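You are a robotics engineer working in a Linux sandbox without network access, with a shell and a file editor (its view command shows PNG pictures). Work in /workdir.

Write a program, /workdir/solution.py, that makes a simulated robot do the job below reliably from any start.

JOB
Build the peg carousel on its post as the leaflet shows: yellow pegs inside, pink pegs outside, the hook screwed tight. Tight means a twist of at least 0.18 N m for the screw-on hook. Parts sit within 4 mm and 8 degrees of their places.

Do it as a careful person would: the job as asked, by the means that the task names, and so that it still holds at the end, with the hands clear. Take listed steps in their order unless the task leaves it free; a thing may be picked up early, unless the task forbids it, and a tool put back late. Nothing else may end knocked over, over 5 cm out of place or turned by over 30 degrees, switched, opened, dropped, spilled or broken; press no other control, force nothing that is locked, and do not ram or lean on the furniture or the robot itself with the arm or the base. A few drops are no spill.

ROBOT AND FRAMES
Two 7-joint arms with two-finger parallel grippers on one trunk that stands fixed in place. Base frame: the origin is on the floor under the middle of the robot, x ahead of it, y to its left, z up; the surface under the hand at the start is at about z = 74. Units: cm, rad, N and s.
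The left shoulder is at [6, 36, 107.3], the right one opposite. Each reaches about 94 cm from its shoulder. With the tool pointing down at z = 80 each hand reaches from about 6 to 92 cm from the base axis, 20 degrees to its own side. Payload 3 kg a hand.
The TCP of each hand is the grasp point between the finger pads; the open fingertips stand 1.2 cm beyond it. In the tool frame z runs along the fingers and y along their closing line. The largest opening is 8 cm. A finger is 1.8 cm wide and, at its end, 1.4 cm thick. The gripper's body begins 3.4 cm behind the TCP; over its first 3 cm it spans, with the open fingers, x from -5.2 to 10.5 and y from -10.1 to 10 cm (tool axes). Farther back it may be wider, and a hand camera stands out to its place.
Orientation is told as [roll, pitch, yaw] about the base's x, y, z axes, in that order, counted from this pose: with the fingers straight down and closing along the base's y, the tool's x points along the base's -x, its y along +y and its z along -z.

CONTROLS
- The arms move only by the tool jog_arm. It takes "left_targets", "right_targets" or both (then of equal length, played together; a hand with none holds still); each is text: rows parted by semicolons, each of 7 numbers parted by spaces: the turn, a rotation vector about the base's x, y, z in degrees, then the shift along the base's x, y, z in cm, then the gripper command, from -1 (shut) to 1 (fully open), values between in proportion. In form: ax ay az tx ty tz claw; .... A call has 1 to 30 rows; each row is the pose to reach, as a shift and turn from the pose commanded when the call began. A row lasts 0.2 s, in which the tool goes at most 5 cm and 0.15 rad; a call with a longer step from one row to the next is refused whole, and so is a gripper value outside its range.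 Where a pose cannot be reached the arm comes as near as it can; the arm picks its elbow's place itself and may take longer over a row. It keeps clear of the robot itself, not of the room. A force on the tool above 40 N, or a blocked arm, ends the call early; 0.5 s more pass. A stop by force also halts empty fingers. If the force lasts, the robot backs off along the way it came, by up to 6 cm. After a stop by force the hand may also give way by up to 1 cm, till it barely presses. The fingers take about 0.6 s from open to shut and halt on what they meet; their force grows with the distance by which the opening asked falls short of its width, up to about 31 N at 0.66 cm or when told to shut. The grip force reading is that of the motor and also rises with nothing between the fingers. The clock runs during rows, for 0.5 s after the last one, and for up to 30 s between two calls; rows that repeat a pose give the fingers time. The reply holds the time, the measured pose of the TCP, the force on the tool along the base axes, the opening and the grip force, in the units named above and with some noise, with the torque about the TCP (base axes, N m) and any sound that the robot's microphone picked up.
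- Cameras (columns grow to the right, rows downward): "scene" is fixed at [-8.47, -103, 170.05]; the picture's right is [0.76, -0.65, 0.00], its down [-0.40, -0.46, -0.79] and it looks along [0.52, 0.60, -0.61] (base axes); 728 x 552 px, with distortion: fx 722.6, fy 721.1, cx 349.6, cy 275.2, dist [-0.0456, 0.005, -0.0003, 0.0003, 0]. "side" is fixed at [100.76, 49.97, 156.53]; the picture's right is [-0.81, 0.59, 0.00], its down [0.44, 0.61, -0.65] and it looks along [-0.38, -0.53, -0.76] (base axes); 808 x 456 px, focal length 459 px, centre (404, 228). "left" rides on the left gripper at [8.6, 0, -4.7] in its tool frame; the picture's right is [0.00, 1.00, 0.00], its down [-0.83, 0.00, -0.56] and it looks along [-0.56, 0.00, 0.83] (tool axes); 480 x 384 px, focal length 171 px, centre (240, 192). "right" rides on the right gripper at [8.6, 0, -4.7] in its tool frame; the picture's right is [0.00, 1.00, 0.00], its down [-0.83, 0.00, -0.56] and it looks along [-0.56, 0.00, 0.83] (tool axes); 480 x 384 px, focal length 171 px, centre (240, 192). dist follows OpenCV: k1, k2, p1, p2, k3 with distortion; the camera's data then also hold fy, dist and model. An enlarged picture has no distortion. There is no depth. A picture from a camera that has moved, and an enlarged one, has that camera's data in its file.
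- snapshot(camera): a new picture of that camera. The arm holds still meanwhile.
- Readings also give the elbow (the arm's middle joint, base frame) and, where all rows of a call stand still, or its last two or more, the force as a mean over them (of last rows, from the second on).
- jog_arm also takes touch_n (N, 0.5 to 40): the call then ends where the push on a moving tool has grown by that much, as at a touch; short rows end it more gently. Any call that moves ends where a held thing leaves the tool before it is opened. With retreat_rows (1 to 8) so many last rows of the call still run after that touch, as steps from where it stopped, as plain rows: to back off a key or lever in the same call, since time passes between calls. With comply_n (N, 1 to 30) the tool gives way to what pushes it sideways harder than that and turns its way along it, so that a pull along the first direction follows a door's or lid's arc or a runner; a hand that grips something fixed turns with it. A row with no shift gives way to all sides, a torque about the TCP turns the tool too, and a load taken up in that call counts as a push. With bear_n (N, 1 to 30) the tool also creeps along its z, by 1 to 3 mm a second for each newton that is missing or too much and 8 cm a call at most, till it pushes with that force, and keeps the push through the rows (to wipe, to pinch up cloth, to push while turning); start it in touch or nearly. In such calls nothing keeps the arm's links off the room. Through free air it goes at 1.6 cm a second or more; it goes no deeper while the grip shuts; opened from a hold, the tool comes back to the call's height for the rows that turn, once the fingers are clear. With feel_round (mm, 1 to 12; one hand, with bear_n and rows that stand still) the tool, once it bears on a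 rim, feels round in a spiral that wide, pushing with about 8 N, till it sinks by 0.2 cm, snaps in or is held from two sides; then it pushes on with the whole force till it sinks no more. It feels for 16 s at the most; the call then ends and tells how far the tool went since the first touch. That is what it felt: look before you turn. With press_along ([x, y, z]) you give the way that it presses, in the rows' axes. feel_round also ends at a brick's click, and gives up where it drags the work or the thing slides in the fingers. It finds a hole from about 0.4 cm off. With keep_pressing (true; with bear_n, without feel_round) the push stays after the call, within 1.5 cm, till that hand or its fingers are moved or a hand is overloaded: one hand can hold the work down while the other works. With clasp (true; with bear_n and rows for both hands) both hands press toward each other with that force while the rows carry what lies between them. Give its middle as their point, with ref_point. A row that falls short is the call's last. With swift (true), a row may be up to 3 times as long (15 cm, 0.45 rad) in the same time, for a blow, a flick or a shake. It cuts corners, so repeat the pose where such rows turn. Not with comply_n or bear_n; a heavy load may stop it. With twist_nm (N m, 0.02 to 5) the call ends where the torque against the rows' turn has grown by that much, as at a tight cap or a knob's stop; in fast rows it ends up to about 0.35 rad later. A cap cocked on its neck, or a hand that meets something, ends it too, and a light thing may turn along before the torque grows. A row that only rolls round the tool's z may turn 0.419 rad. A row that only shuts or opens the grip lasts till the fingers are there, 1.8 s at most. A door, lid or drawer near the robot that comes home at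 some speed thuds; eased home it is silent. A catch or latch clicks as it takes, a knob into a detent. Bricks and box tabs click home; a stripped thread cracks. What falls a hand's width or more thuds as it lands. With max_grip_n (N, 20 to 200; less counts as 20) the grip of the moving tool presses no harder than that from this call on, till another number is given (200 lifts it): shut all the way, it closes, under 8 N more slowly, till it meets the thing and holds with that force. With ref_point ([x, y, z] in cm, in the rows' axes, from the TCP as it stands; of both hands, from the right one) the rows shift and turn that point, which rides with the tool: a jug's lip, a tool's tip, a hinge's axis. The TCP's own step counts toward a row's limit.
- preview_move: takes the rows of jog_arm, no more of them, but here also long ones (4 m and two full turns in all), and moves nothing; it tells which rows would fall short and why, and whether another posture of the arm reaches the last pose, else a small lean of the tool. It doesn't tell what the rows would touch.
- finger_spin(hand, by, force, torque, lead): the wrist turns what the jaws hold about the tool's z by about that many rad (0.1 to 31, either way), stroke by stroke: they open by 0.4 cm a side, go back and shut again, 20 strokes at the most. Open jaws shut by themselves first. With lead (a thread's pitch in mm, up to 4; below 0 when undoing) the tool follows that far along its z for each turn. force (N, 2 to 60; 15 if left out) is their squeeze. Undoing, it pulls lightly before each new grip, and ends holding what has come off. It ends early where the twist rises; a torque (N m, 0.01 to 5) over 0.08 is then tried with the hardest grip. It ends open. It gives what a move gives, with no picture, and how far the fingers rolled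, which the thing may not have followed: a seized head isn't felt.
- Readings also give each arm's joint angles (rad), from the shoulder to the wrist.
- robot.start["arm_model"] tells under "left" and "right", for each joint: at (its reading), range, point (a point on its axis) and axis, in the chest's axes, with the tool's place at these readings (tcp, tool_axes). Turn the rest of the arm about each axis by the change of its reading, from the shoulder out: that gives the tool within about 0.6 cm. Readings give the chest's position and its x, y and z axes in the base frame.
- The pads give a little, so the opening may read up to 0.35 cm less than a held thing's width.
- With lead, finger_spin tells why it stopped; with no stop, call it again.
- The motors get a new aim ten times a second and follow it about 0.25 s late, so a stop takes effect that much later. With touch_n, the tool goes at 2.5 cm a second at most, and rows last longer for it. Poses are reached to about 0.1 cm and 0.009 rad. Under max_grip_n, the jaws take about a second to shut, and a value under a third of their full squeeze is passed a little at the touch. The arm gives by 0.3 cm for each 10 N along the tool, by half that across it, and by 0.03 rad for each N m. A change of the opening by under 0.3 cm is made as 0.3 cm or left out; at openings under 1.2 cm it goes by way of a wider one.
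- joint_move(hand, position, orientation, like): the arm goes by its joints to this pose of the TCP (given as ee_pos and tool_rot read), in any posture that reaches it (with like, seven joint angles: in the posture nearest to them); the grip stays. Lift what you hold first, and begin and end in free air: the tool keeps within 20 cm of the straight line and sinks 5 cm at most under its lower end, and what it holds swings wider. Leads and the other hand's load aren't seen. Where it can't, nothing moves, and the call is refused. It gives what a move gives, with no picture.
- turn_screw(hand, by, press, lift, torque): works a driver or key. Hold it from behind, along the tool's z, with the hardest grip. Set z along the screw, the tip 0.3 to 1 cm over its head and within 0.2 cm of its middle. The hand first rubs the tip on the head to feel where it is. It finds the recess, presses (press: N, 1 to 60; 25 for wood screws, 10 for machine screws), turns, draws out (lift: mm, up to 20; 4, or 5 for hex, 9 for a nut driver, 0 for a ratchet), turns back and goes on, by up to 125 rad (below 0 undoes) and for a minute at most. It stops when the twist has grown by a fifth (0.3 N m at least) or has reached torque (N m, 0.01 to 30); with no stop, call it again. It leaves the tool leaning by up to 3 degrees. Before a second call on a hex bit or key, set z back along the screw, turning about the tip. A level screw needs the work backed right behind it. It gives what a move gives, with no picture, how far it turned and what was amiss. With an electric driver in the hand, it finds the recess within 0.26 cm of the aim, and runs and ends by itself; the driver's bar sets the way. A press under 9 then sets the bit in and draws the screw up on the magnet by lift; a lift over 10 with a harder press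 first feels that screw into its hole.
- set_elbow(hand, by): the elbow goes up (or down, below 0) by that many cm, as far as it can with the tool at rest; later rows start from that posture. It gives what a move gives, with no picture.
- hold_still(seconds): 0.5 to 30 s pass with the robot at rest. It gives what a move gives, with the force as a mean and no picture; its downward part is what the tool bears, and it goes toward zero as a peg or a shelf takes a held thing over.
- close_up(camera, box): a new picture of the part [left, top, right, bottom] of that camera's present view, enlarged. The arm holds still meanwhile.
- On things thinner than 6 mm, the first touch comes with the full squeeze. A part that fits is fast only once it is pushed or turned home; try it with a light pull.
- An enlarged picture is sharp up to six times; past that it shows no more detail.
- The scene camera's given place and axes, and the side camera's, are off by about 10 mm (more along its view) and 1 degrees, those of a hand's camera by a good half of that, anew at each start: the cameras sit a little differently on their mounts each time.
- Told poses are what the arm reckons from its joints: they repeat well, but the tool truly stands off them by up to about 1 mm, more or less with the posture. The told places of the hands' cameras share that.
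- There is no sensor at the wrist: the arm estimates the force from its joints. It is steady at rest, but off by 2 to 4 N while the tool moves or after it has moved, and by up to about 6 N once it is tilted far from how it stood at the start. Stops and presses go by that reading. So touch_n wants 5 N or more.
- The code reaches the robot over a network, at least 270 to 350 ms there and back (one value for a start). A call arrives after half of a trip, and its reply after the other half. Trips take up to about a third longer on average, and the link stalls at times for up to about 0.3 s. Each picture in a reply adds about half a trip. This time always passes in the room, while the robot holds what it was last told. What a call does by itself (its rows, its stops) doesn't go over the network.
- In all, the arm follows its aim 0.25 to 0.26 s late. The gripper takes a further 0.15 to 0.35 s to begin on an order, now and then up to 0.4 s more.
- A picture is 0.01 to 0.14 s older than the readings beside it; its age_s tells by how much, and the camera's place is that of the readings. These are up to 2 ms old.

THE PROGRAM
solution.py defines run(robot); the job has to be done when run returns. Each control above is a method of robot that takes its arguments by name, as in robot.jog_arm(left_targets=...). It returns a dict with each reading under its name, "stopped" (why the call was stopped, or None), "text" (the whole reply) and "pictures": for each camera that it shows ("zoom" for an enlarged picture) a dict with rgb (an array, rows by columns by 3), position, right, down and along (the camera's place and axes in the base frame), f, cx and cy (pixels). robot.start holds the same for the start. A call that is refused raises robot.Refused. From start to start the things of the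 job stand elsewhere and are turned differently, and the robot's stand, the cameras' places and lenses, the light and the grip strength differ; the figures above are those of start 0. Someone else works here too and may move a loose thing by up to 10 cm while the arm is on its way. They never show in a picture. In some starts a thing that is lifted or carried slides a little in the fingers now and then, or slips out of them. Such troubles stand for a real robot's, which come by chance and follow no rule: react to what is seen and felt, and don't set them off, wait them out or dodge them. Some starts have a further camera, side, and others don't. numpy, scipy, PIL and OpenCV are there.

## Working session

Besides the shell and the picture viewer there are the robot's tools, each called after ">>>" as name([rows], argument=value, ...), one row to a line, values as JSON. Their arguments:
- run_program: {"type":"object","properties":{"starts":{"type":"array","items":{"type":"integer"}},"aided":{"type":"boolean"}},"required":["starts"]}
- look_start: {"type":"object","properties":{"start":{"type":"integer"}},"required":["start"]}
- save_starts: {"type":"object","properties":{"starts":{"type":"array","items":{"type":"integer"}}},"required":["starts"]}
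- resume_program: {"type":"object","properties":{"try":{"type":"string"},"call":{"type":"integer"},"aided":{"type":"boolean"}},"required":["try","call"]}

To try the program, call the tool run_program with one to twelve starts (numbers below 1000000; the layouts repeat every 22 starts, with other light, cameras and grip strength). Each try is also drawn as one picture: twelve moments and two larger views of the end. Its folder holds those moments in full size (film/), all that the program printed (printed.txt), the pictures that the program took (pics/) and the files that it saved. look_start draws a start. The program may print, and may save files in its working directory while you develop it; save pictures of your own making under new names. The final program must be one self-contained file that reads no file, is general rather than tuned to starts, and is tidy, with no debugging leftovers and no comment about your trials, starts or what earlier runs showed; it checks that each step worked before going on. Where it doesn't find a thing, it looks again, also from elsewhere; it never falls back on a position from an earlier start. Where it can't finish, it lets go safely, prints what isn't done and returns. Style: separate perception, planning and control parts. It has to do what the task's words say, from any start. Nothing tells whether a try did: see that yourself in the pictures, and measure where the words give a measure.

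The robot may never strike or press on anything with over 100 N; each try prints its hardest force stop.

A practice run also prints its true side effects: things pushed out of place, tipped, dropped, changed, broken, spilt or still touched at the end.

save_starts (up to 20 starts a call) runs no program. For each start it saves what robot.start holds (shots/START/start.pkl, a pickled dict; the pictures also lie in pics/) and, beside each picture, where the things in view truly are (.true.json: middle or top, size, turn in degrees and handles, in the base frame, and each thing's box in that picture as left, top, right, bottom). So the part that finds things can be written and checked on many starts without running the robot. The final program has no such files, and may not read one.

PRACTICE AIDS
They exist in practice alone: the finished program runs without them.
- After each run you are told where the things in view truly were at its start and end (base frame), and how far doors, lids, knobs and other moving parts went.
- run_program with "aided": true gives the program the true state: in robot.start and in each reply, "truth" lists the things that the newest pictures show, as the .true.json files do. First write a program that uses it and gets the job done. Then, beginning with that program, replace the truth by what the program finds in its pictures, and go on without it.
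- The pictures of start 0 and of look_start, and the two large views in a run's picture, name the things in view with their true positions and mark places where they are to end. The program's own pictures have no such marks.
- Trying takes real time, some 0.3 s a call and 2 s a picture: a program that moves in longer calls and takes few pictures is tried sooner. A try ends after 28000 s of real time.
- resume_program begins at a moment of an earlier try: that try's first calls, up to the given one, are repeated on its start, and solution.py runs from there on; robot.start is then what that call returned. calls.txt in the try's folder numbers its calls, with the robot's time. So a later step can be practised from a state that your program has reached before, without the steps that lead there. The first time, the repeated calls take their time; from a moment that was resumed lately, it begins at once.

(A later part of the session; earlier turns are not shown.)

```bash
cd /workdir; cat src/c_fit.py
```

```text
# ======================================================================================================================
# Perception, part 1: pictures, and the fitting of known shapes to their edges
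# ======================================================================================================================

VIVID = ("blue", "pink", "yellow")


def ramp(values, low, high):
    return np.clip((values - low) / (high - low), 0, 1)


def sample(image, pixels):
    """The image at these (column, row) places; the first pixel spans 0 to 1."""
    flat = (pixels.reshape(-1, 2) - 0.5).astype(np.float32)
    count = len(flat)
    flat = np.vstack([flat, np.zeros((-count % 256 + 256, 2), np.float32)]).reshape(-1, 256, 2)
    values = cv2.remap(image, flat, None, cv2.INTER_LINEAR, borderMode=cv2.BORDER_REPLICATE)
    return values.reshape(-1, *image.shape[2:])[:count].reshape(pixels.shape[:-1] + image.shape[2:])


@dataclass
class Camera:
    """What has been learnt about a camera: how it truly sits on its mount, and its colour for the grey table."""
    correction: np.ndarray = field(default_factory=lambda: np.eye(4))
    grey: np.ndarray = field(default_factory=lambda: np.full(3, 55.0))


class View:
    """One picture with its camera's place, and the robot's own parts that may hide things in it."""

    def __init__(self, picture, camera, blockers=()):
        axes = Rotation.from_matrix(np.column_stack([picture["right"], picture["down"], picture["along"]]))
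        self.told = pose(picture["position"], axes.as_matrix())
        self.camera, self.blockers = camera, list(blockers)
        self.rgb = picture["rgb"]
        self.f, self.centre = float(picture["f"]), np.array([picture["cx"], picture["cy"]], float)
        self.size = np.array(self.rgb.shape[1::-1])
        self._cache = {}

    @property
    def at(self):
        return self.told @ self.camera.correction

    @property
    def eye(self):
        return self.at[:3, 3]

    def project(self, points):
        local = apply(inverse(self.at), points)
        depth = local[..., 2]
        return local[..., :2] / np.maximum(depth, 0.5)[..., None] * self.f + self.centre, depth

    def frames(self, points, margin=2):
        pixels, depth = self.project(points)
        return (depth > 1) & ((pixels > margin) & (pixels < self.size - margin)).all(-1)

    def blocked(self, points, things=(), grow=0.1):
        """Whether the robot or one of these things lies between the camera and each point."""
        out, eye, things = np.zeros(len(points), bool), self.eye, (*self.blockers, *things)
        if len(points) and things:
            middles = np.array([thing.middle for thing in things]) - eye
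            off_line = (middles ** 2).sum(1) - np.maximum(unit(points - eye) @ middles.T, 0).max(0) ** 2
            for thing in itertools.compress(things, off_line < np.array([thing.shape.radius + 0.3 for thing in things]) ** 2):
                back = inverse(thing.at)
                out |= thing.shape.hides(apply(back, eye), apply(back, points), -grow, 0.99)
        return out

    def look_up(self, image, poses, points, layers=0):
        """The image's value at each point for each pose; the image has a border that stands for all beyond it."""
        local = (inverse(self.at) @ poses)[:, :3].astype(np.float32)
        x, y, z = (local[:, i, :3] @ points.T.astype(np.float32) + local[:, i, 3:] for i in range(3))
        scale = np.float32(self.f) / np.maximum(z, 0.5)
        columns = (x * scale + np.float32(self.centre[0] + 1)).clip(0, self.size[0] + 1).astype(np.int32)
        rows = (y * scale + np.float32(self.centre[1] + 1)).clip(0, self.size[1] + 1).astype(np.int32)
        return image.reshape(-1, *image.shape[-2:])[layers, rows, columns]

    def sharpness(self, height):
        """For each pixel, a weight that grows with the detail in which it shows a level plane."""
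        columns, rows = ((np.arange(count) + 0.5 - middle) / self.f for count, middle in zip(self.size, self.centre))
        sink = -(self.at[2, 0] * columns + self.at[2, 1] * rows[:, None] + self.at[2, 2])
        per_cm = self.f * np.maximum(sink, 0) / (self.eye[2] - height) / np.sqrt(1 + columns ** 2 + rows[:, None] ** 2)
        return (np.minimum(per_cm, 12) ** 2 / 25).astype(np.float32)

    def cover(self, things, grow=0):
        """The pixels that these things take up, widened by some pixels."""
        mask = np.zeros(self.rgb.shape[:2], np.uint8)
        for thing in things:
            for solid in thing.shape.solids:
                pixels, depth = self.project(apply(thing.at, solid.rings.reshape(-1, 3)))
                if (depth > 0.5).sum() > 2:
                    hull = cv2.convexHull((pixels[depth > 0] - 0.5).clip(-4000, 4000).astype(np.float32))
                    cv2.fillConvexPoly(mask, np.round(hull * 4).astype(np.int32), 1, shift=2)
        return cv2.dilate(mask, np.ones((2 * grow + 1,) * 2, np.uint8)) > 0

    def edge_maps(self, slack):
        """For each of eight directions, from 0 to 1, whether an edge runs across it within `slack` pixels."""
        if ("edges", slack) not in self._cache:
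            image = self.blurred(1.4 if slack > 2 else 0.7)
            level = np.linalg.norm(image, axis=2) + 40
            across, down = (cv2.Sobel(image, cv2.CV_32F, k, 1 - k, scale=0.25) for k in (1, 0))
            xx, xy, yy = ((a * b).sum(2) for a, b in ((across, across), (across, down), (down, down)))
            strength = ramp(np.sqrt(np.sqrt(xx + yy) / level), 0.12, 0.3)
            disc = cv2.getStructuringElement(cv2.MORPH_ELLIPSE, (2 * slack + 1,) * 2)
            maps = []
            for c, s in polygon(16)[:8].astype(np.float32):
                aligned = ramp((c * c * xx + 2 * c * s * xy + s * s * yy) / (xx + yy + 1e-6), 0.7, 0.92)
                maps.append(np.pad(cv2.dilate(cv2.blur(strength * aligned, (3, 3)), disc), 1, constant_values=0.3))
            self._cache["edges", slack] = np.array(maps, np.float32)
        return self._cache["edges", slack]

    def forget_workings(self):
        self._cache.clear()

    def blurred(self, sigma):
        if sigma not in self._cache:
            self._cache[sigma] = cv2.GaussianBlur(self.rgb.astype(np.float32), (0, 0), sigma)
        return self._cache[sigma]

    def colour(self, name):
        """For each pixel, from 0 to 1, how well it shows the named colour."""
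        if name not in self._cache:
            rgb = self.blurred(0.7) / self.camera.grey.astype(np.float32)
            total = rgb.sum(2) + 0.08
            red, green, blue = (rgb[..., i] / total for i in range(3))
            tint = np.maximum(np.abs(red - blue), np.abs(red - green))
            self._cache[name] = {
                "blue": lambda: ramp(blue - red, 0.08, 0.2),
                "pink": lambda: ramp(red - green, 0.06, 0.15) * ramp(blue - green, -0.05, 0.0),
                "yellow": lambda: ramp(green - blue, 0.16, 0.25),
                "wood": lambda: ramp(red - blue, 0.09, 0.15) * ramp(green - blue, 0.2, 0.16) * ramp(green - blue, 0.02, 0.06),
                "white": lambda: ramp(tint, 0.13, 0.08) * ramp(total / 3 / self.table_shade(total / 3, tint), 1.3, 1.75),
                "grey": lambda: ramp(tint, 0.11, 0.07) * ramp(total / 3, 1.9, 1.6) * ramp(total / 3, 0.2, 0.3),
            }[name]().astype(np.float32)
        return self._cache[name]

    @staticmethod
    def table_shade(brightness, tint):
        """How bright the table is in this picture, which may lie in the robot's shadow."""
        neutral = brightness[(tint < 0.08) & (brightness > 0.25) & (brightness < 1.6)]
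        return np.percentile(neutral, 50) if neutral.size > 500 else 1.0


@dataclass(eq=False)
class Thing:
    kind: str
    shape: Shape
    at: np.ndarray
    colour: str = None
    views: list = field(default_factory=list)
    state: str = "loose"
    mishaps: list = field(default_factory=list)

    @property
    def middle(self):
        return apply(self.at, self.shape.middle)

    def moved(self, at):
        return Thing(self.kind, self.shape, at, self.colour)

    def skin(self):
        return apply(self.at, self.shape.skin)

    def distance(self, points):
        return self.shape.distance(apply(inverse(self.at), points))


@dataclass
class Edges:
    """Edge points of a thing, and how far (cm, along `across`) the picture shows each edge from there."""
    index: np.ndarray
    points: np.ndarray
    across: np.ndarray
    offset: np.ndarray
    weight: np.ndarray
    length: np.ndarray
    pixel: np.ndarray


def edges_in_view(thing, view, others):
    """The thing's edge points that the picture should show: their indices, places, ways outward and contour flags."""
    index, across, contour = thing.shape.visible_edges(apply(inverse(thing.at), view.eye))
    points, across = apply(thing.at, thing.shape.points[index]), across @ thing.at[:3, :3].T
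    keep = view.frames(points, 4)
    keep[keep] = ~view.blocked(points[keep], others)
    return index[keep], points[keep], across[keep], contour[keep]


def measure_edges(thing, view, reach, others=()):
    """Looks for each visible edge of the thing in the picture, up to `reach` cm to either side."""
    shape = thing.shape
    index, points, across, contour = edges_in_view(thing, view, others)
    if len(index) < 5:
        return None
    tangents = shape.tangents[index] @ thing.at[:3, :3].T
    pixels = view.project(points)[0]
    along = (view.project(points + 0.01 * tangents)[0] - pixels) / 0.01
    outward = (view.project(points + 0.01 * across)[0] - pixels) / 0.01
    normal = unit(along)[:, ::-1] * (1, -1)
    scale = (normal * outward).sum(1)
    normal, scale = normal * np.sign(scale)[:, None], np.abs(scale) + 1e-6
    span = np.maximum(reach * scale, 2.5)
    steps = np.linspace(-1, 1, 25) * span[:, None]
    stride = span / 12
    sigma = 0.7 * 2 ** int(np.clip(np.round(np.log2(np.median(stride) / 0.7)), 0, 3))
    line = pixels[:, None] + steps[..., None] * normal[:, None]
    aside = (along * shape.length[index, None] / 3)[:, None]
    half = (np.maximum(stride, 1.0)[:, None] * normal)[:, None]
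    image = view.blurred(sigma)
    outer = sum(sample(image, line + half + k * aside) for k in (-1, 0, 1)) / 3
    inner = sum(sample(image, line - half + k * aside) for k in (-1, 0, 1)) / 3
    change = np.linalg.norm(outer - inner, axis=2)
    strength = change / (np.linalg.norm(outer + inner, axis=2) / 2 + 40)
    merit = np.sqrt(strength)
    if thing.colour in VIVID:
        mask = view.colour(thing.colour)
        within, without = sample(mask, line - 1.7 * half), sample(mask, line + 1.7 * half)
        merit = merit * np.where(contour[:, None], 0.25 + 1.2 * np.maximum(within - without, 0),
                                 0.3 + 0.7 * np.maximum(within, without))
    peak = np.zeros(change.shape, bool)
    peak[:, 1:-1] = (change[:, 1:-1] >= change[:, :-2]) & (change[:, 1:-1] > change[:, 2:])
    best = np.argmax(peak * merit * np.exp(-1.2 * np.linspace(-1, 1, 25) ** 2), axis=1).clip(1, 23)
    rows = np.arange(len(best))
    before, top, after = (change[rows, best + k] for k in (-1, 0, 1))
    fine = np.clip(0.5 * (before - after) / np.minimum(before - 2 * top + after, -1e-6), -0.5, 0.5)
    weight = peak[rows, best] * ramp(merit[rows, best], 0.13, 0.36)
    seen_length = shape.length[index] * np.linalg.norm(along, axis=1) / scale
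    return Edges(index, points, across, (steps[rows, best] + fine * stride) / scale, weight, seen_length.clip(0, 1), 1 / scale)


def twisted(at, step, about):
    """The pose after a small shift and a small turn round a point."""
    return pose(about + step[:3]) @ turn(step[3:]) @ pose(-about) @ at


def leeway(shifts, turns, axes=np.eye(3)):
    """How far a fit may move a thing along and about some axes, as a covariance."""
    both = np.kron(np.eye(2), axes)
    return both @ np.diag(np.square([*shifts, *turns])) @ both.T


STANDING = leeway((1, 1, 0.01), (0.001, 0.001, 0.3))
LYING = leeway((1, 1, 0.05), (0.015, 0.015, 0.3))
PROPPED = leeway((1, 1, 0.15), (0.04, 0.04, 0.3))
LEANING = leeway((1, 1, 1), (0.3, 0.3, 0.3))
CARRYING = leeway((0.3, 0.3, 0.03), (0.004, 0.004, 0.06))
SETTLING = leeway((0.3, 0.3, 0.3), (0.05, 0.05, 0.1))
MOUNT_LEEWAY = leeway((0.5, 0.5, 0.6), (0.012, 0.012, 0.012))


def edge_weights(edges, reach):
    noise = 0.012 + 0.4 * edges.pixel
    band = np.maximum(0.6 * reach, 2.5 * noise)
    return edges.weight * edges.length / noise ** 2 / (1 + (2 * edges.offset / band) ** 2) ** 2


def fit(things, views, leeways, reaches, others=(), cameras=()):
    """Moves the things till their edges lie on those in the views (or in their own); `cameras` are fitted too."""
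    count = len(things)
    first = [thing.at.copy() for thing in things]
    spreads = [room + np.outer(*[np.r_[0, 0, 0, thing.at[:3, 2]]] * 2) * thing.shape.rolls for thing, room in zip(things, leeways)]
    belief = np.linalg.inv(block_diag(*spreads, *[MOUNT_LEEWAY] * len(cameras)))
    slot = {id(camera): count + k for k, camera in enumerate(cameras)}
    for reach in np.repeat(reaches, 2):
        drift = [np.r_[thing.middle - apply(at, thing.shape.middle), rotvec(thing.at[:3, :3] @ at[:3, :3].T)]
                 for thing, at in zip(things, first)]
        drift += [np.r_[camera.correction[:3, 3], rotvec(camera.correction[:3, :3])] for camera in cameras]
        normal, pull = belief.copy(), -belief @ np.concatenate(drift)
        for k, thing, view in ((k, thing, view) for k, thing in enumerate(things) for view in views or thing.views):
            edges = measure_edges(thing, view, reach, [other for other in (*things, *others) if other is not thing])
            if edges is None:
                continue
            slope = np.zeros((len(edges.points), len(pull)))
            slope[:, 6 * k:6 * k + 6] = np.hstack([edges.across, np.cross(edges.points - thing.middle, edges.across)])
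            if id(view.camera) in slot:
                axes, at = view.at[:3, :3], 6 * slot[id(view.camera)]
                slope[:, at:at + 6] = -np.hstack([edges.across @ axes, np.cross(edges.points - view.eye, edges.across) @ axes])
            weights = edge_weights(edges, reach)
            normal += slope.T @ (slope * weights[:, None])
            pull += slope.T @ (weights * edges.offset)
        steps = np.linalg.solve(normal, pull).reshape(-1, 6)
        for thing, step in zip(things, steps):
            thing.at = twisted(thing.at, step, thing.middle)
        for camera, step in zip(cameras, steps[count:]):
            camera.correction = camera.correction @ pose(step[:3], rot(step[3:]))


def edge_agreement(thing, views, others=(), within=0.06):
    """The share of the thing's visible edges that the pictures show where they should be."""
    found = total = 0.0
    for view in views:
        edges = measure_edges(thing, view, 0.15, others)
        if edges is not None:
            found += (edges.length * np.minimum(2 * edges.weight, 1) * (np.abs(edges.offset) < within + edges.pixel)).sum()
            total += edges.length.sum()
    return found / total if total > 3 else 0.0


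def edge_scores(thing, view, poses, slack, others):
    """For many poses near the thing's own, roughly how many of its edges the picture shows within `slack` cm."""
    index, points, _, _ = edges_in_view(thing, view, others)
    if len(index) < 5:
        return np.zeros(len(poses))
    some = np.argsort(thing.shape.length[index].cumsum() % 1)[:160]
    index, points = index[some], points[some]
    along = view.project(points + 0.01 * thing.shape.tangents[index] @ thing.at[:3, :3].T)[0] - view.project(points)[0]
    layers = np.round(np.arctan2(along[:, 0], -along[:, 1]) * 8 / np.pi).astype(int) % 8
    maps = view.edge_maps(int(np.clip(round(slack * view.f / np.linalg.norm(thing.middle - view.eye)), 0, 8)))
    weights = thing.shape.length[index] / thing.shape.length[index].sum()
    return view.look_up(maps, poses, thing.shape.points[index], layers) @ weights


def poses_round(at, pivot, shift, angle, step, lever):
    """A grid of poses: shifted in the plane of the pivot's x and y, and turned about its z."""
    shifts = step * np.arange(-round(shift / step), round(shift / step) + 1)
    angles = step / lever * np.arange(-round(angle * lever / step), round(angle * lever / step) + 1)
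    moves = np.array([turn(Z * a) for a in angles]).repeat(len(shifts) ** 2, axis=0)
    moves[:, :2, 3] = np.tile(list(itertools.product(shifts, shifts)), (len(angles), 1))
    return pivot @ moves @ (inverse(pivot) @ at)


def distinct(poses, scores, shape, apart, count):
    """Indices of the best poses that differ from each other by more than `apart` cm."""
    order = np.argsort(-scores)[:2000]
    marks = np.einsum("nij,mj->nmi", poses[order, :3, :3], shape.core[:4]) + poses[order, None, :3, 3]
    chosen = []
    while len(order) and len(chosen) < count:
        chosen.append(order[0])
        other = np.linalg.norm(marks - marks[0], axis=2).max(1) > apart
        order, marks = order[other], marks[other]
    return chosen


def locate(thing, views, shift, angle, room, others=(), pivot=None, rolls=()):
    """Searches round the thing's pose (level, or in a pivot's plane), fits it, and tells how well its edges agree."""
    pivot = pose(thing.middle) if pivot is None else pivot
    step = max(0.14, shift / 9)
    poses = poses_round(thing.at, pivot, shift, angle, step, 0.7 * thing.shape.radius)
    scores = np.mean([edge_scores(thing, view, poses, 0.6 * step, others) for view in views], axis=0)
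    if thing.colour in VIVID:
        scores += np.mean([view.look_up(np.pad(view.colour(thing.colour), 1, mode="edge"), poses, thing.shape.core).mean(1)
                           for view in views], axis=0)
    starts = [thing.at, *poses[distinct(poses, scores, thing.shape, 2.5 * step, 3)]]
    tries = [thing.moved(at) for at in (*starts, *(starts[1] @ turn(Z * roll) for roll in rolls))]
    for trial in tries:
        fit([trial], views, [room], (1.8 * step, 0.15, 0.1), others)
    agreements = np.array([edge_agreement(trial, views, others) for trial in tries])
    best = np.argmax(agreements - 0.02 * np.array([gap(trial.at, thing.at)[0] for trial in tries]))
    thing.at = tries[best].at
    return agreements[best]


def reconcile(sightings, cameras):
    """Moves standing things and the cameras on their mounts till they agree with (thing, view, pose seen there)."""
    things = list(dict.fromkeys(thing for thing, _, _ in sightings))
    first = [thing.at for thing in things]
    pixels = [view.project(apply(at, thing.shape.core[:6]))[0] for thing, view, at in sightings]

    def misses(values):
        mounts, moves = values[:6 * len(cameras)].reshape(-1, 6), values[6 * len(cameras):].reshape(-1, 3)
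        for camera, mount in zip(cameras, mounts * np.sqrt(MOUNT_LEEWAY.diagonal())):
            camera.correction = pose(mount[:3], rot(mount[3:]))
        for thing, at, (x, y, angle) in zip(things, first, moves):
            thing.at = pose((x, y, 0)) @ at @ turn(0.1 * angle * at[2, :3])
        seen = [view.project(apply(thing.at, thing.shape.core[:6]))[0] for thing, view, _ in sightings]
        return np.r_[np.ravel(np.subtract(seen, pixels)) * np.repeat([170 / view.f for _, view, _ in sightings], 12), mounts.ravel() / 2]

    misses(least_squares(misses, np.zeros(6 * len(cameras) + 3 * len(things)), loss="soft_l1", max_nfev=15).x)
```

```bash
cd /workdir; cat src/d_find.py
```

```text
# ======================================================================================================================
# Perception, part 2: finding the things on the table and keeping track of them
# ======================================================================================================================

TABLE = 74.0


def resting(shape, down, play=0.0):
    """The pose on the table with that side of the shape down, after it has tipped by up to `play` along its z."""
    down = unit(down)
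    downs = unit(down + np.tan(np.linspace(-play, play, 201))[:, None] * unit(Z - down * down[2]))
    heights = ((shape.corners - shape.middle) @ downs.T).max(0)
    axes = frame(-downs[heights.argmin()], Z if abs(down[2]) < 0.9 else X).T
    return pose(Z * (TABLE + heights.min()) - axes @ shape.middle, axes)


@dataclass(eq=False)
class Kind:
    """How to find things of one kind: how many there are, what shows their colour, and how they may rest."""
    name: str
    shape: Shape
    colour: str
    count: int
    anchor: tuple
    step: float
    headings: np.ndarray
    room: np.ndarray
    usual: list
    rare: list = ()
    play: float = 0.12
    rolls: tuple = ()
    coloured: np.ndarray = None
    inset: float = -2.0

    def __post_init__(self):
        self.coloured = self.shape.core if self.coloured is None else self.coloured

    def surround(self, rest):
        """Points on the table round a thing that rests so, in its own frame."""
        corners = apply(rest, self.shape.corners)
        foot, ways = corners[corners[:, 2] < TABLE + 8, :2], polygon(24)
        ring = foot[(foot @ ways.T).argmax(0)] + 1.2 * ways
        lengths = np.r_[0, np.linalg.norm(np.roll(ring, -1, axis=0) - ring, axis=1).cumsum()]
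        even = [np.interp(all_round(32) / (2 * np.pi) * lengths[-1], lengths, np.r_[line, line[0]]) for line in ring.T]
        ring = np.column_stack([*even, np.full(32, TABLE)])
        return apply(inverse(rest), ring[ring[:, 0] < 0] if self.name == "leaflet" else ring)


@lru_cache(None)
def kinds():
    def rolled(shape, angles, lean=0.0):
        return [resting(shape, heading(angle) + lean * Z, 0.45) for angle in angles]

    upright = [pose(Z * TABLE)]
    peg = dict(anchor=(0, 0, -2.2), step=0.4, headings=all_round(24), room=LYING, usual=rolled(PEG, [np.pi / 2]),
               rare=[resting(PEG, Z)], rolls=(0.8, 1.57, 2.35))
    return {kind.name: kind for kind in [
        Kind("leaflet", LEAFLET, "white", 1, (1.5, 0, 3), 1.2, np.linspace(-0.25, 0.25, 11), STANDING, upright, play=0.05, inset=6),
        Kind("rack", RACK, "wood", 1, (0, 2.5, 5.5), 1.0, all_round(24, 0.5), STANDING, upright, inset=6),
        Kind("post", POST, "wood", 1, (3, 3, 0.5), 0.6, all_round(24), STANDING, upright,
             coloured=Shape([PLATE], [rim(polygon(8) * 2.4, 0, 0, 0)]).core, inset=8),
        Kind("hub", HUB, "white", 1, (0, 0, 2.7), 0.5, all_round(24), LYING, upright,
             [*rolled(HUB, [0, np.pi / 6], 1.0), *rolled(HUB, [0], -1.0), resting(HUB, 0.55 * heading(np.pi / 6) + Z)], 0.55),
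        Kind("arm", ARM, "blue", 6, (8, 0, 0.6), 0.5, all_round(48), LYING, upright,
             [resting(ARM, Y), resting(ARM, -Y), resting(ARM, Z + 0.14 * X)]),
        Kind("hook", HOOK, "white", 1, (0, 0, 1.4), 0.45, all_round(24), LYING, rolled(HOOK, all_round(8)), upright),
        Kind("yellow peg", PEG, "yellow", 6, **peg),
        Kind("pink peg", PEG, "pink", 6, **peg)]}


def table_grey(view):
    """The camera's colour for the table, which fills most of the picture right below it."""
    places = np.array(list(itertools.product(np.arange(0, 22.0, 0.5), np.arange(-18, 18.0, 0.5), [0])))
    colours = sample(view.blurred(1.4), view.project(places + (*view.eye[:2], TABLE))[0])
    shares = colours / (colours.sum(1, keepdims=True) + 1)
    plain = colours[np.abs(shares - 1 / 3).max(1) < 0.075]
    return np.median(plain[plain.sum(1) <= np.percentile(plain.sum(1), 75)], axis=0)


def sighting(thing, view, others):
    """The share of the thing that the view takes in, and the share of that which shows the thing's colour."""
    points = apply(thing.at, kinds()[thing.kind].coloured)
    seen = view.frames(points)
    seen[seen] = ~view.blocked(points[seen], [other for other in others if other is not thing])
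    return seen.mean(), sample(view.colour(thing.colour), view.project(points[seen])[0]).mean() if seen.any() else 0.0


def best_views(thing, views, others, count):
    """The views that show the thing best."""
    def worth(view):
        seen, shown = sighting(thing, view, others)
        return (seen > 0.3 and shown > 0.45) * seen ** 2 * shown * np.sqrt(view.f) / np.linalg.norm(thing.middle - view.eye)

    return [view for score, view in sorted(((worth(view), view) for view in views), key=lambda pair: -pair[0])[:count] if score]


class Search:
    """The search of some pictures for things that the known ones don't explain."""

    def __init__(self, views, known):
        self.views, self.known = views, list(known)
        self.weights = [view.sharpness(TABLE) * ~(view.cover(view.blockers, 3) | view.cover(known, 2)) for view in views]

    def add(self, thing):
        self.known.append(thing)
        self.weights = [weight * ~view.cover([thing], 2) for view, weight in zip(self.views, self.weights)]

    def evidence(self, *colours):
        """For each view, its weighted say on these colours as the real part and the weight as the imaginary part."""
        return [np.pad(weight * (sum(view.colour(name) for name in colours).clip(0, 1) + np.complex64(1j)), 1)
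                for view, weight in zip(self.views, self.weights)]

    def fused(self, evidence, poses, points):
        """What the views together say of each point for each pose; a half where none of them sees it."""
        total = sum(view.look_up(image, poses, points) for view, image in zip(self.views, evidence))
        return (total.real + 0.02) / (total.imag + 0.04)

    def candidates(self, kind, rests, places):
        """Poses at which the thing's colour fills its outline, each with the share of table that lies round it."""
        inside, outside = self.evidence(kind.colour), self.evidence("grey", *VIVID)
        found = [(np.empty((0, 4, 4)), np.empty(0))]
        for rest in rests:
            seeds = places[self.fused(inside, pose(Z * apply(rest, kind.anchor)[2])[None], places)[0] > 0.55]
            ring = kind.surround(rest)
            for angle in kind.headings:
                poses = np.tile(turn(Z * angle) @ rest, (len(seeds), 1, 1))
                poses[:, :2, 3] = seeds[:, :2] - poses[:, :2, :3] @ kind.anchor
                poses = poses[self.fused(inside, poses, kind.coloured[:10]).mean(1) > 0.45]
                found.append((poses, self.fused(outside, poses, ring).mean(1)))
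        return (np.concatenate(column) for column in zip(*found))

    def find(self, kind, rests, places, most, view_count):
        """Further things of that kind, best first."""
        poses, around = self.candidates(kind, rests, places)
        found = []
        while len(found) < most and len(poses):
            filled = self.fused(self.evidence(kind.colour), poses, kind.coloured).mean(1)
            scores = filled - 0.4 * (1 - around)
            likely = (filled > 0.6) & (scores > 0.45)
            poses, around, scores = poses[likely], around[likely], scores[likely]
            best = distinct(poses, scores, kind.shape, 0.4 * kind.shape.radius, 3 + len(rests))
            tries = [self.judged(kind, poses[k], scores[k], view_count) for k in best]
            worth, thing = max(tries, key=lambda trial: trial[0], default=(0, None))
            if worth < 0.6:
                break
            self.add(thing)
            found.append(thing)
        return found

    def judged(self, kind, at, score, view_count):
        thing = Thing(kind.name, kind.shape, at, kind.colour)
        thing.views = best_views(thing, self.views, self.known, view_count)
        if not thing.views:
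            return 0.0, thing
        others = near(thing, self.known, 12)
        agreement = locate(thing, thing.views, 1.3 * kind.step, kind.play, kind.room, others, rolls=kind.rolls)
        apart = min([other.distance(apply(thing.at, kind.shape.core)).min() for other in others], default=0)
        return 0.75 * agreement + 0.25 * score + 0.3 * min(apart + 0.2, 0), thing


def near(thing, things, within):
    """The other things that may come within that distance of a thing."""
    return [other for other in things if other is not thing
            and np.linalg.norm(other.middle - thing.middle) < within + other.shape.radius + thing.shape.radius]


class Table:
    """The table's outline, from where the pictures show its grey."""

    def __init__(self, views):
        search = Search(views, [])
        xs, ys = np.arange(15.0, 125), np.arange(-100.0, 100)
        cells = np.array(list(itertools.product(xs, ys, [TABLE])))
        grey = search.fused(search.evidence("grey", *VIVID), pose()[None], cells).reshape(len(xs), len(ys)) > 0.7
        grey = cv2.morphologyEx(grey.astype(np.uint8), cv2.MORPH_OPEN, np.ones((5, 5), np.uint8))
        _, labels, stats, _ = cv2.connectedComponentsWithStats(grey)
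        cells = cells[((stats[labels, cv2.CC_STAT_AREA] > 400) & (grey > 0)).ravel(), :2]
        self.low, self.high = np.percentile(cells, (0.3, 99.7), axis=0)

    def margin(self, points):
        """How far inside the outline the points lie."""
        return np.minimum(points[..., :2] - self.low, self.high - points[..., :2]).min(-1)

    def places(self, step, margin):
        xs, ys = (np.arange(low + margin, high - margin, step) for low, high in zip(self.low, self.high))
        return np.stack(np.meshgrid(xs, ys, [0.0]), -1).reshape(-1, 3)


class Scene:
    """What is known of the table and the things."""
    FIXTURES = ("leaflet", "rack", "post")

    def __init__(self):
        self.things, self.table = [], None

    def of(self, kind, state=None):
        return [thing for thing in self.things if thing.kind == kind and state in (None, thing.state)]

    def the(self, kind):
        return self.of(kind)[0]

    def present(self):
        return [thing for thing in self.things if thing.state != "held"]

    def loose_parts(self):
        return [thing for thing in self.things if thing.state == "loose" and thing.kind not in self.FIXTURES]

    def carriers(self, kind):
        """The things of that kind that further parts can be put on."""
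        return self.of(kind, None if kind in self.FIXTURES else "mounted")

    @staticmethod
    def stands_in(part, other):
        """Whether the part is upright in a hole of the other thing, or on a pin of it."""
        return part.at[2, 2] > 0.95 and part.middle[2] > TABLE + 3 and (other.kind in ("rack", "post") or other.state == "mounted")

    def missing(self, names=None):
        return [kind for kind in kinds().values() if kind.name in (names or kinds()) and len(self.of(kind.name)) < kind.count]

    def discover(self, views, names=None, view_count=3):
        """Looks for the things that are not accounted for: first as they mostly rest, then as they seldom do."""
        if not self.missing(names):
            return
        search = Search(views, self.present())
        for seldom in (False, True):
            for kind in self.missing(names):
                wanted = kind.count - len(self.of(kind.name))
                places = self.table.places(kind.step, kind.inset)
                found = search.find(kind, kind.rare if seldom else kind.usual, places, wanted, view_count)
                self.things += found + (self.racked(search, kind, wanted - len(found)) if kind.shape is PEG else [])

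    def racked(self, search, kind, most):
        """Pegs that stand in the rack's holes."""
        found = []
        for rack, hole in itertools.product(self.of("rack"), RACK_HOLES):
            at = rack.at @ pose(hole + Z * PEG_IN_RACK)
            head = PEG.core[PEG.core[:, 2] > -PEG_HEAD]
            others = [thing for thing in search.known if thing is not rack]
            free = all(thing.distance(apply(at, head)).min() > 0 for thing in others)
            over = Search(search.views, [thing for thing in others if thing.middle[2] > TABLE + 3])
            if free and len(found) < most and over.fused(over.evidence(kind.colour), at[None], head).mean() > 0.7:
                peg = Thing(kind.name, PEG, at, kind.colour)
                peg.views = sorted(search.views, key=lambda view: np.linalg.norm(view.eye - peg.middle))[:3]
                fit([peg], None, [leeway((0.1, 0.1, 0.3), (0.02, 0.02, 0.1))], (0.4, 0.2, 0.1), search.known)
                search.add(peg)
                found.append(peg)
        return found

    def adjust(self, views, cameras, reaches):
        """Fits how the cameras sit on their mounts, along with the things that the views share."""
        things = [thing for thing in self.things if thing.kind != "leaflet"]
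        for thing in things:
            thing.views = best_views(thing, views, self.things, len(views)) or thing.views
        rooms = [LEANING if thing.shape.rolls and len(thing.views) > 2 else kinds()[thing.kind].room for thing in things]
        fit(things, None, rooms, reaches, self.of("leaflet"), cameras)

    def sightings(self, views, shift):
        """Where each view by itself shows the rack, the post and the arms."""
        found = []
        for view, thing in itertools.product(views, self.of("rack") + self.of("post") + self.of("arm")):
            others = near(thing, self.things, 10)
            if sighting(thing, view, others)[0] > 0.7 and view.f / np.linalg.norm(thing.middle - view.eye) > 3:
                trial = thing.moved(thing.at)
                if locate(trial, [view], shift, 0.03, leeway((1, 1, 0.6), (0.01, 0.01, 0.1)), others) > 0.7:
                    found.append((thing, view, trial.at))
        return found

    def calibrate(self, views, cameras):
        """Learns the cameras' true places from the fixtures and the arms, and then from all that is found with them."""
        reconcile(self.sightings(views, 2.4), cameras)
        self.discover(views, ["arm"], 1)
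        reconcile(self.sightings(views, 1.2), cameras)
        self.adjust(views, cameras, (0.25, 0.15))
        self.things = self.of("rack") + self.of("post")
        self.discover(views)
        self.adjust(views, cameras, (0.15, 0.12))

    def whereabouts(self, middle, spread):
        """Places on the table where parts may lie, weighted by their nearness to a point."""
        places = self.table.places(2.5, 0) + Z * (TABLE + 0.8)
        places = places[(self.the("rack").distance(places + Z * 4.8) > 0) & (places[:, 0] < self.the("leaflet").at[0, 3] + 4)]
        return places, 1 / (1 + (np.linalg.norm((places - middle)[:, :2], axis=1) / spread) ** 4)

    def refit(self, thing, views, shift, angle, room, also=()):
        """Looks for the thing close to where it should be, and moves it there if it is seen."""
        others = [*near(thing, self.present(), 20), *also]
        trial = thing.moved(thing.at)
        agreement = locate(trial, views, shift, angle, room, others, rolls=kinds()[thing.kind].rolls)
        coloured = thing.colour not in VIVID or max(sighting(trial, view, others)[1] for view in views) > 0.6
        if agreement > 0.68 and coloured:
            thing.at, thing.views = trial.at, views
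        return agreement > 0.68 and coloured

    def see_in_hand(self, part, tool, views):
        """The same for a held part, which can only have slid and swung between the pads."""
        trial, room = part.moved(part.at), leeway((0.6, 0.08, 0.6), (0.04, 0.25, 0.03), tool[:3, :3])
        agreement = locate(trial, views, 1.8, 0.4, room, pivot=tool @ turn(X * np.pi / 2), rolls=kinds()[part.kind].rolls)
        if agreement > 0.6:
            part.at = trial.at
        return agreement > 0.6

    def review(self, view, also=()):
        """Takes in a new picture: follows what has shifted, forgets what is gone and finds it anew."""
        for thing in [*self.loose_parts(), *self.of("rack")]:
            others = [*near(thing, self.present(), 20), *also]
            seen, shown = sighting(thing, view, others)
            sharp = view.f / np.linalg.norm(thing.middle - view.eye) > 3.5
            if seen < 0.6 or not sharp or (shown > 0.5 and edge_agreement(thing, [view], others, 0.15) > 0.62):
                continue
            if not self.refit(thing, [view], 1.8, 0.35, kinds()[thing.kind].room, also) and (shown < 0.45 or seen > 0.9):
                self.things.remove(thing)
        self.discover([view])
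```

```bash
cd /workdir; cat src/e_kinematics.py src/f_room.py
```

```text
# ======================================================================================================================
# Planning, part 1: the arms' postures, and the room that the robot needs
# ======================================================================================================================

def rotation_errors(targets, actual):
    return Rotation.from_matrix(targets @ actual.transpose(0, 2, 1)).as_rotvec()


class Chain:
    """One arm's kinematics, for many postures at a time."""
    EASY = np.array([0.0, 0.2, 0.0, 1.9, 0.0, 1.2, -0.78])
    STIFFNESS = np.array([0.05, 0.02, 0.3, 0.0, 0.12, 0.03, 0.02])
    STRAIGHT_ELBOW = 0.75

    def __init__(self, model, chest):
        self.zero = np.array(model["at"])
        self.low, self.high = np.array(model["range"]).T
        self.low[3] = max(self.low[3], self.STRAIGHT_ELBOW)
        self.points = apply(chest, model["point"])
        self.axes = unit(model["axis"]) @ chest[:3, :3].T
        self.tool = chest @ pose(model["tcp"], Rotation.from_matrix(np.transpose(model["tool_axes"])).as_matrix())
        self.cross = np.array([np.cross(np.eye(3), axis) for axis in self.axes])

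    def forward(self, q):
        """Joint axes, points on them, and tool poses."""
        change = np.atleast_2d(q) - self.zero
        axes, points = np.empty((2, len(change), 7, 3))
        link = np.tile(np.eye(4), (len(change), 1, 1))
        step = link.copy()
        for i, cross in enumerate(self.cross):
            axes[:, i] = link[:, :3, :3] @ self.axes[i]
            points[:, i] = link[:, :3, :3] @ self.points[i] + link[:, :3, 3]
            angle = change[:, i, None, None]
            step[:, :3, :3] = np.eye(3) + np.sin(angle) * cross + (1 - np.cos(angle)) * (cross @ cross)
            step[:, :3, 3] = self.points[i] - step[:, :3, :3] @ self.points[i]
            link = link @ step
        return axes, points, link @ self.tool

    def strain(self, q):
        """A cost for awkward postures and for nearness to the joints' limits, with its gradient."""
        low, high = np.maximum(self.low + 0.4 - q, 0), np.maximum(q - self.high + 0.4, 0)
        cost = (self.STIFFNESS * (q - self.EASY) ** 2 + 12 * (low ** 2 + high ** 2)).sum(-1)
        return cost, 2 * self.STIFFNESS * (q - self.EASY) + 24 * (high - low)

    def solve(self, targets, seeds, rounds=12, relax=0.0):
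        """Postures near the seeds that reach the targets, and whether each does."""
        q = np.array(seeds, float).reshape(-1, 7)
        targets = np.broadcast_to(targets, (len(q), 4, 4))
        for left in range(rounds, -1, -1):
            axes, points, tools = self.forward(q)
            error = np.hstack([(targets[:, :3, 3] - tools[:, :3, 3]) / 30, rotation_errors(targets[:, :3, :3], tools[:, :3, :3])])
            if not left:
                break
            slope = np.concatenate([np.cross(axes, tools[:, None, :3, 3] - points) / 30, axes], axis=2)
            wish = (-relax * (left > 4) * self.strain(q)[1]).clip(-0.15, 0.15)
            rest = error - np.einsum("nij,ni->nj", slope, wish)
            square = slope.transpose(0, 2, 1) @ slope + 1e-3 * np.eye(6)
            step = wish + (slope @ np.linalg.solve(square, rest[..., None]))[..., 0]
            q = (q + step / np.maximum(np.abs(step).max(1, keepdims=True) / 0.4, 1)).clip(self.low + 0.05, self.high - 0.05)
        return q, np.abs(error).max(1) < 0.005

    def best_postures(self, targets, near=None, nearness=0.15):
        """For each target the easiest posture and its cost, which is infinite where there is none."""
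        targets = np.reshape(targets, (-1, 4, 4))
        seeds = [self.EASY + (swing, 0, -swing, 0, 0, 0, roll) for swing in (0, -0.9, 0.9) for roll in (-2, 0, 2)]
        seeds = np.array(seeds + ([] if near is None else [near]))
        q, reached = self.solve(np.repeat(targets, len(seeds), axis=0), np.tile(seeds, (len(targets), 1)), 32, 0.5)
        cost = self.strain(q)[0] + (0 if near is None else nearness * np.abs(q - near).max(1))
        cost = np.where(reached, cost, np.inf).reshape(len(targets), -1)
        best = cost.argmin(1)
        rows = np.arange(len(targets))
        return q.reshape(len(targets), -1, 7)[rows, best], cost[rows, best]

    def follow(self, q, targets):
        """The postures along a series of near poses, starting from q; None where the arm can't follow."""
        out = []
        for target in targets:
            found, reached = self.solve(target, q, 9, 0.1)
            if not reached[0] or np.abs(found[0] - q).max() > 1.2:
                return None
            q = found[0]
            out.append(q)
        return np.array(out)

    def balls(self, q):
        """Middles and radii of balls that enclose the upper arm, the forearm and the wrist."""
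        axes, points, tools = self.forward(q)
        shoulder, upper, elbow, wrist, flange = (points[:, i] for i in (1, 2, 3, 5, 6))
        beside = axes[:, 5] * 5
        middles = [shoulder + share * (upper - shoulder) for share in (0.4, 0.7, 1.0)]
        middles += [elbow + share * (wrist - elbow) for share in (0, 0.17, 0.34, 0.5, 0.67, 0.84)]
        middles += [wrist, wrist + beside, wrist - beside, flange - 10.7 * tools[:, :3, 2]]
        return np.stack(middles, axis=1), np.array([8, 8, 9, 10, 9, 8, 8.5, 9.5, 9.5, 7, 7, 7, 7.5])


class BodyField:
    """Distances from the gripper's body, looked up in a grid."""
    LOW, HIGH, CELL, FAR = np.array([-10, -15, -29]), np.array([16, 15, 1.5]), 0.25, 4.0

    def __init__(self):
        xs, ys, zs = (np.arange(a, b + 0.01, self.CELL) for a, b in zip(self.LOW, self.HIGH))
        plane = np.stack(np.meshgrid(ys, zs, indexing="ij"), -1).reshape(-1, 2)
        slices = [GRIPPER_BODY.distance(np.column_stack([np.full(len(plane), x), plane])) for x in xs]
        self.grid = np.minimum(np.reshape(slices, (len(xs), len(ys), len(zs))), self.FAR).astype(np.float32)
        self.top = np.array(self.grid.shape) - 1

    def __call__(self, points):
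        cell = ((points - self.LOW.astype(np.float32)) / np.float32(self.CELL) + np.float32(0.5)).astype(np.int32)
        return self.grid[tuple(cell[..., i].clip(0, self.top[i]) for i in range(3))]


@lru_cache(None)
def body_field():
    return BodyField()


def in_tool_frames(tools, points):
    return (points.astype(np.float32) - tools[:, None, :3, 3].astype(np.float32)) @ tools[:, :3, :3].astype(np.float32)


def batches(tools, points):
    size = max(1, 400000 // max(len(points), 1))
    return [slice(start, start + size) for start in range(0, len(tools), size)]


def near_tools(tools, points, reach):
    places = tools[:, :3, 3]
    return points[((points > places.min(0) - reach) & (points < places.max(0) + reach)).all(1)]


def body_clearance(tools, points):
    """For each tool pose, how near the gripper's body comes to any of the points (4 cm at most)."""
    points = near_tools(tools, points, 30)
    if not len(points):
        return np.full(len(tools), BodyField.FAR)
    return np.concatenate([body_field()(in_tool_frames(tools[part], points)).min(1) for part in batches(tools, points)])


def finger_clearance(tools, openings, points):
    """For each tool pose, how near the fingers come to any of the points (3 cm at most)."""
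    points = near_tools(tools, points, 10)
    openings = np.broadcast_to(openings, len(tools))
    out = np.full(len(tools), 3.0)
    for part in batches(tools, points) if len(points) else ():
        local = in_tool_frames(tools[part], points)
        x, y, z = np.abs(local[..., 0]), np.abs(local[..., 1]) - openings[part, None].astype(np.float32) / 2, local[..., 2]
        thickness = np.minimum(1.42 + 0.34 * (FINGER_REACH - z), 2.56)
        outside = np.maximum(np.maximum(x - 0.95, np.maximum(-y, y - thickness)), np.maximum(z - FINGER_REACH, -3.4 - z))
        out[part] = np.minimum(outside.min(1), 3.0)
    return out


def lowest(tools, corners):
    """For each pose, the height of the lowest of these corners that ride with it."""
    return (tools[:, 2, :3] @ corners.T).min(1) + tools[:, 2, 3]


def fingertip_depth(tools, openings):
    """How far the fingers reach below the TCP."""
    up, half = tools[:, 2, :3], np.asarray(openings) / 2
    tip = np.abs(up[:, 0]) * 0.8 + np.abs(up[:, 1]) * (half + 1.42) - up[:, 2] * FINGER_REACH
    knuckle = np.abs(up[:, 0]) * 1.05 + np.abs(up[:, 1]) * (half + 2.56) + up[:, 2] * 2.15
    return np.maximum(tip, knuckle)


# ======================================================================================================================
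# Planning, part 2: the free room, routes through it, and places to look from
# ======================================================================================================================

PARKED = {"left": downward((27, 55, 112)), "right": downward((27, -55, 112))}
STATIONS = [{"left": downward((55, 20, 112), 0, 0.25), "right": downward((55, -34, 112), 0, 0.25)},
            {"left": downward((50, 24, 114), -0.8, 0.3), "right": downward((50, -30, 114), 0.8, 0.3)},
            {"left": downward((64, 12, 113), 0.5, 0.3), "right": downward((64, -40, 113), -0.5, 0.3)}]
BALL_SKIN = lathe([(np.sin(a), np.cos(a)) for a in np.linspace(-1.4, 1.4, 8)], 12).rings.reshape(-1, 3)


class Room:
    """What a hand has to keep clear of: the table, the wall behind it, some things, and the balls of the other arm."""

    def __init__(self, things, wall, balls):
        middles, radii = balls
        self.things, self.wall = things, wall
        self.arm = (middles[0, :, None] + radii[:, None, None] * BALL_SKIN).reshape(-1, 3)

    @cached_property
    def fine(self):
        return np.vstack([self.arm, *(thing.skin() for thing in self.things)])

    @cached_property
    def rough(self):
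        return np.vstack([self.arm, *(apply(thing.at, thing.shape.rough_skin) for thing in self.things)])

    @cached_property
    def tree(self):
        return cKDTree(self.rough)

    def walls(self, tools, corners):
        """How near these corners, riding with each tool pose, come to the table or the wall."""
        ahead = (tools[:, 0, :3] @ corners.T).max(1) + tools[:, 0, 3]
        return np.minimum(lowest(tools, corners) - TABLE, self.wall - ahead)

    def for_body(self, tools, fine=True):
        return np.minimum(body_clearance(tools, self.fine if fine else self.rough), self.walls(tools, GRIPPER_BODY.corners))

    def for_load(self, tools, load):
        """The clearance of points that ride with the tool."""
        points = np.einsum("nij,mj->nmi", tools[:, :3, :3], load) + tools[:, None, :3, 3]
        return np.minimum(self.tree.query(points, distance_upper_bound=5)[0].min(1), self.walls(tools, load))

    def for_arm(self, chain, postures):
        middles, radii = chain.balls(postures)
        free = np.minimum(self.tree.query(middles, distance_upper_bound=20)[0], self.wall - middles[..., 0])
        return (np.minimum(free, middles[..., 2] - TABLE) - radii).min(1)

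    def for_travel(self, tools, opening, load):
        parts = [self.for_body(tools, False), finger_clearance(tools, opening, self.rough),
                 tools[:, 2, 3] - fingertip_depth(tools, opening) - TABLE]
        return np.minimum.reduce(parts + ([] if load is None else [self.for_load(tools, load)]))


def find_route(chain, room, start, posture, target, opening, load=None):
    """The lowest free way to a tool pose, as poses and postures: up, across with the wrist turning evenly, and down."""
    final, cost = chain.best_postures(target, posture)
    if np.isinf(cost[0]):
        return None
    count = 2 + int(max(gap(start, target)[0] / 3, np.abs(final - posture).max() / 0.12))
    shares = np.linspace(0, 1, count)[:, None]
    between = posture + shares * (final - posture)
    arc = chain.forward(between)[2]
    arc[0], arc[-1] = start, target
    line = start[:3, 3] + shares * (target[:3, 3] - start[:3, 3])
    at_ends = np.minimum(room.for_travel(np.array([start, target]), opening, load) - 0.25, 0.5)
    arm_at_ends = min(room.for_arm(chain, np.array([posture, final[0]])).min() - 0.5, 2.0)
    for floor, places in itertools.product(np.arange(line[:, 2].min(), 126, 3.5), (line, arc[:, :3, 3])):
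        across = arc.copy()
        across[:, :2, 3], across[:, 2, 3] = places[:, :2], np.maximum(line[:, 2], floor)
        up, down = steps_through([start, across[0]], 2, 1), steps_through([across[-1], target], 2, 1)
        wanted = np.concatenate([up, across[1:], down])
        postures, reached = chain.solve(wanted, np.vstack([[posture] * len(up), between[1:], final.repeat(len(down), 0)]))
        path = np.where(reached[:, None, None], wanted, chain.forward(postures)[2])
        away = [np.linalg.norm(path[:, :2, 3] - end[:2, 3], axis=1)
                + 10 * np.linalg.norm(rotation_errors(path[:, :3, :3], end[None, :3, :3]), axis=1) for end in (start, target)]
        needed = np.minimum(2.2, (at_ends[:, None] + 0.3 * np.array(away)).min(0))
        if (np.abs(np.diff(postures, axis=0)).max() < 0.7 and (room.for_travel(path, opening, load) > needed).all()
                and room.for_arm(chain, postures).min() > arm_at_ends):
            return path, postures
    return None


def milestones(postures):
    """Indices of some of the postures, near enough each other for the joints to go straight from one to the next."""
    travelled = np.r_[0, np.abs(np.diff(postures, axis=0)).max(1).cumsum()] // 0.5
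    return [*np.flatnonzero(np.diff(travelled)), len(postures) - 1]


def clear_sight(eye, places, things):
    """Whether each place can be seen from the eye, past those of the things that stand tall."""
    clear = np.ones(len(places), bool)
    for thing in things:
        if thing.middle[2] > TABLE + 2.5:
            back = inverse(thing.at)
            clear &= ~thing.shape.hides(apply(back, eye), apply(back, places), -0.2, 0.97)
    return clear


def in_free_view(local):
    """Whether points, given in a hand camera's frame, lie in that part of its picture which the gripper leaves free."""
    x, y, z = np.moveaxis(local, -1, 0)
    return (np.abs(x) < 1.3 * z) & (y > -1.05 * z) & (y < 0.36 * z)


def detail(eye, places):
    """From 0 to 1, how well a hand camera makes out small things at these places."""
    offsets = eye - places
    return np.minimum(30 * offsets[:, 2] / (offsets ** 2).sum(1), 1) ** 2


def made_out(view, places, things):
    """From 0 to 1, how well a picture has shown each place."""
    return detail(view.eye, places) * clear_sight(view.eye, places, things) * in_free_view(apply(inverse(view.at), places))


def lookouts(table, things, places, weights):
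    """Tool poses over the table, and how much of the weighted places the hand's camera would make out from each."""
    turns = np.array([downward((0, 0, 0), yaw, 0.35) for yaw in all_round(8)])
    cameras = turns @ CAMERA_MOUNT
    tools, gains = [], []
    for eye in (table.places(9, 0) + Z * (TABLE + np.array([24, 35]))[:, None, None]).reshape(-1, 3):
        worth = weights * detail(eye, places)
        if worth.sum() > 0.03 * weights.sum():
            gains += list(in_free_view((places - eye) @ cameras[:, :3, :3]) @ (worth * clear_sight(eye, places, things)))
            tools += [shifted(tool, eye - camera[:3, 3]) for tool, camera in zip(turns, cameras)]
    return np.array(tools), np.array(gains)
```

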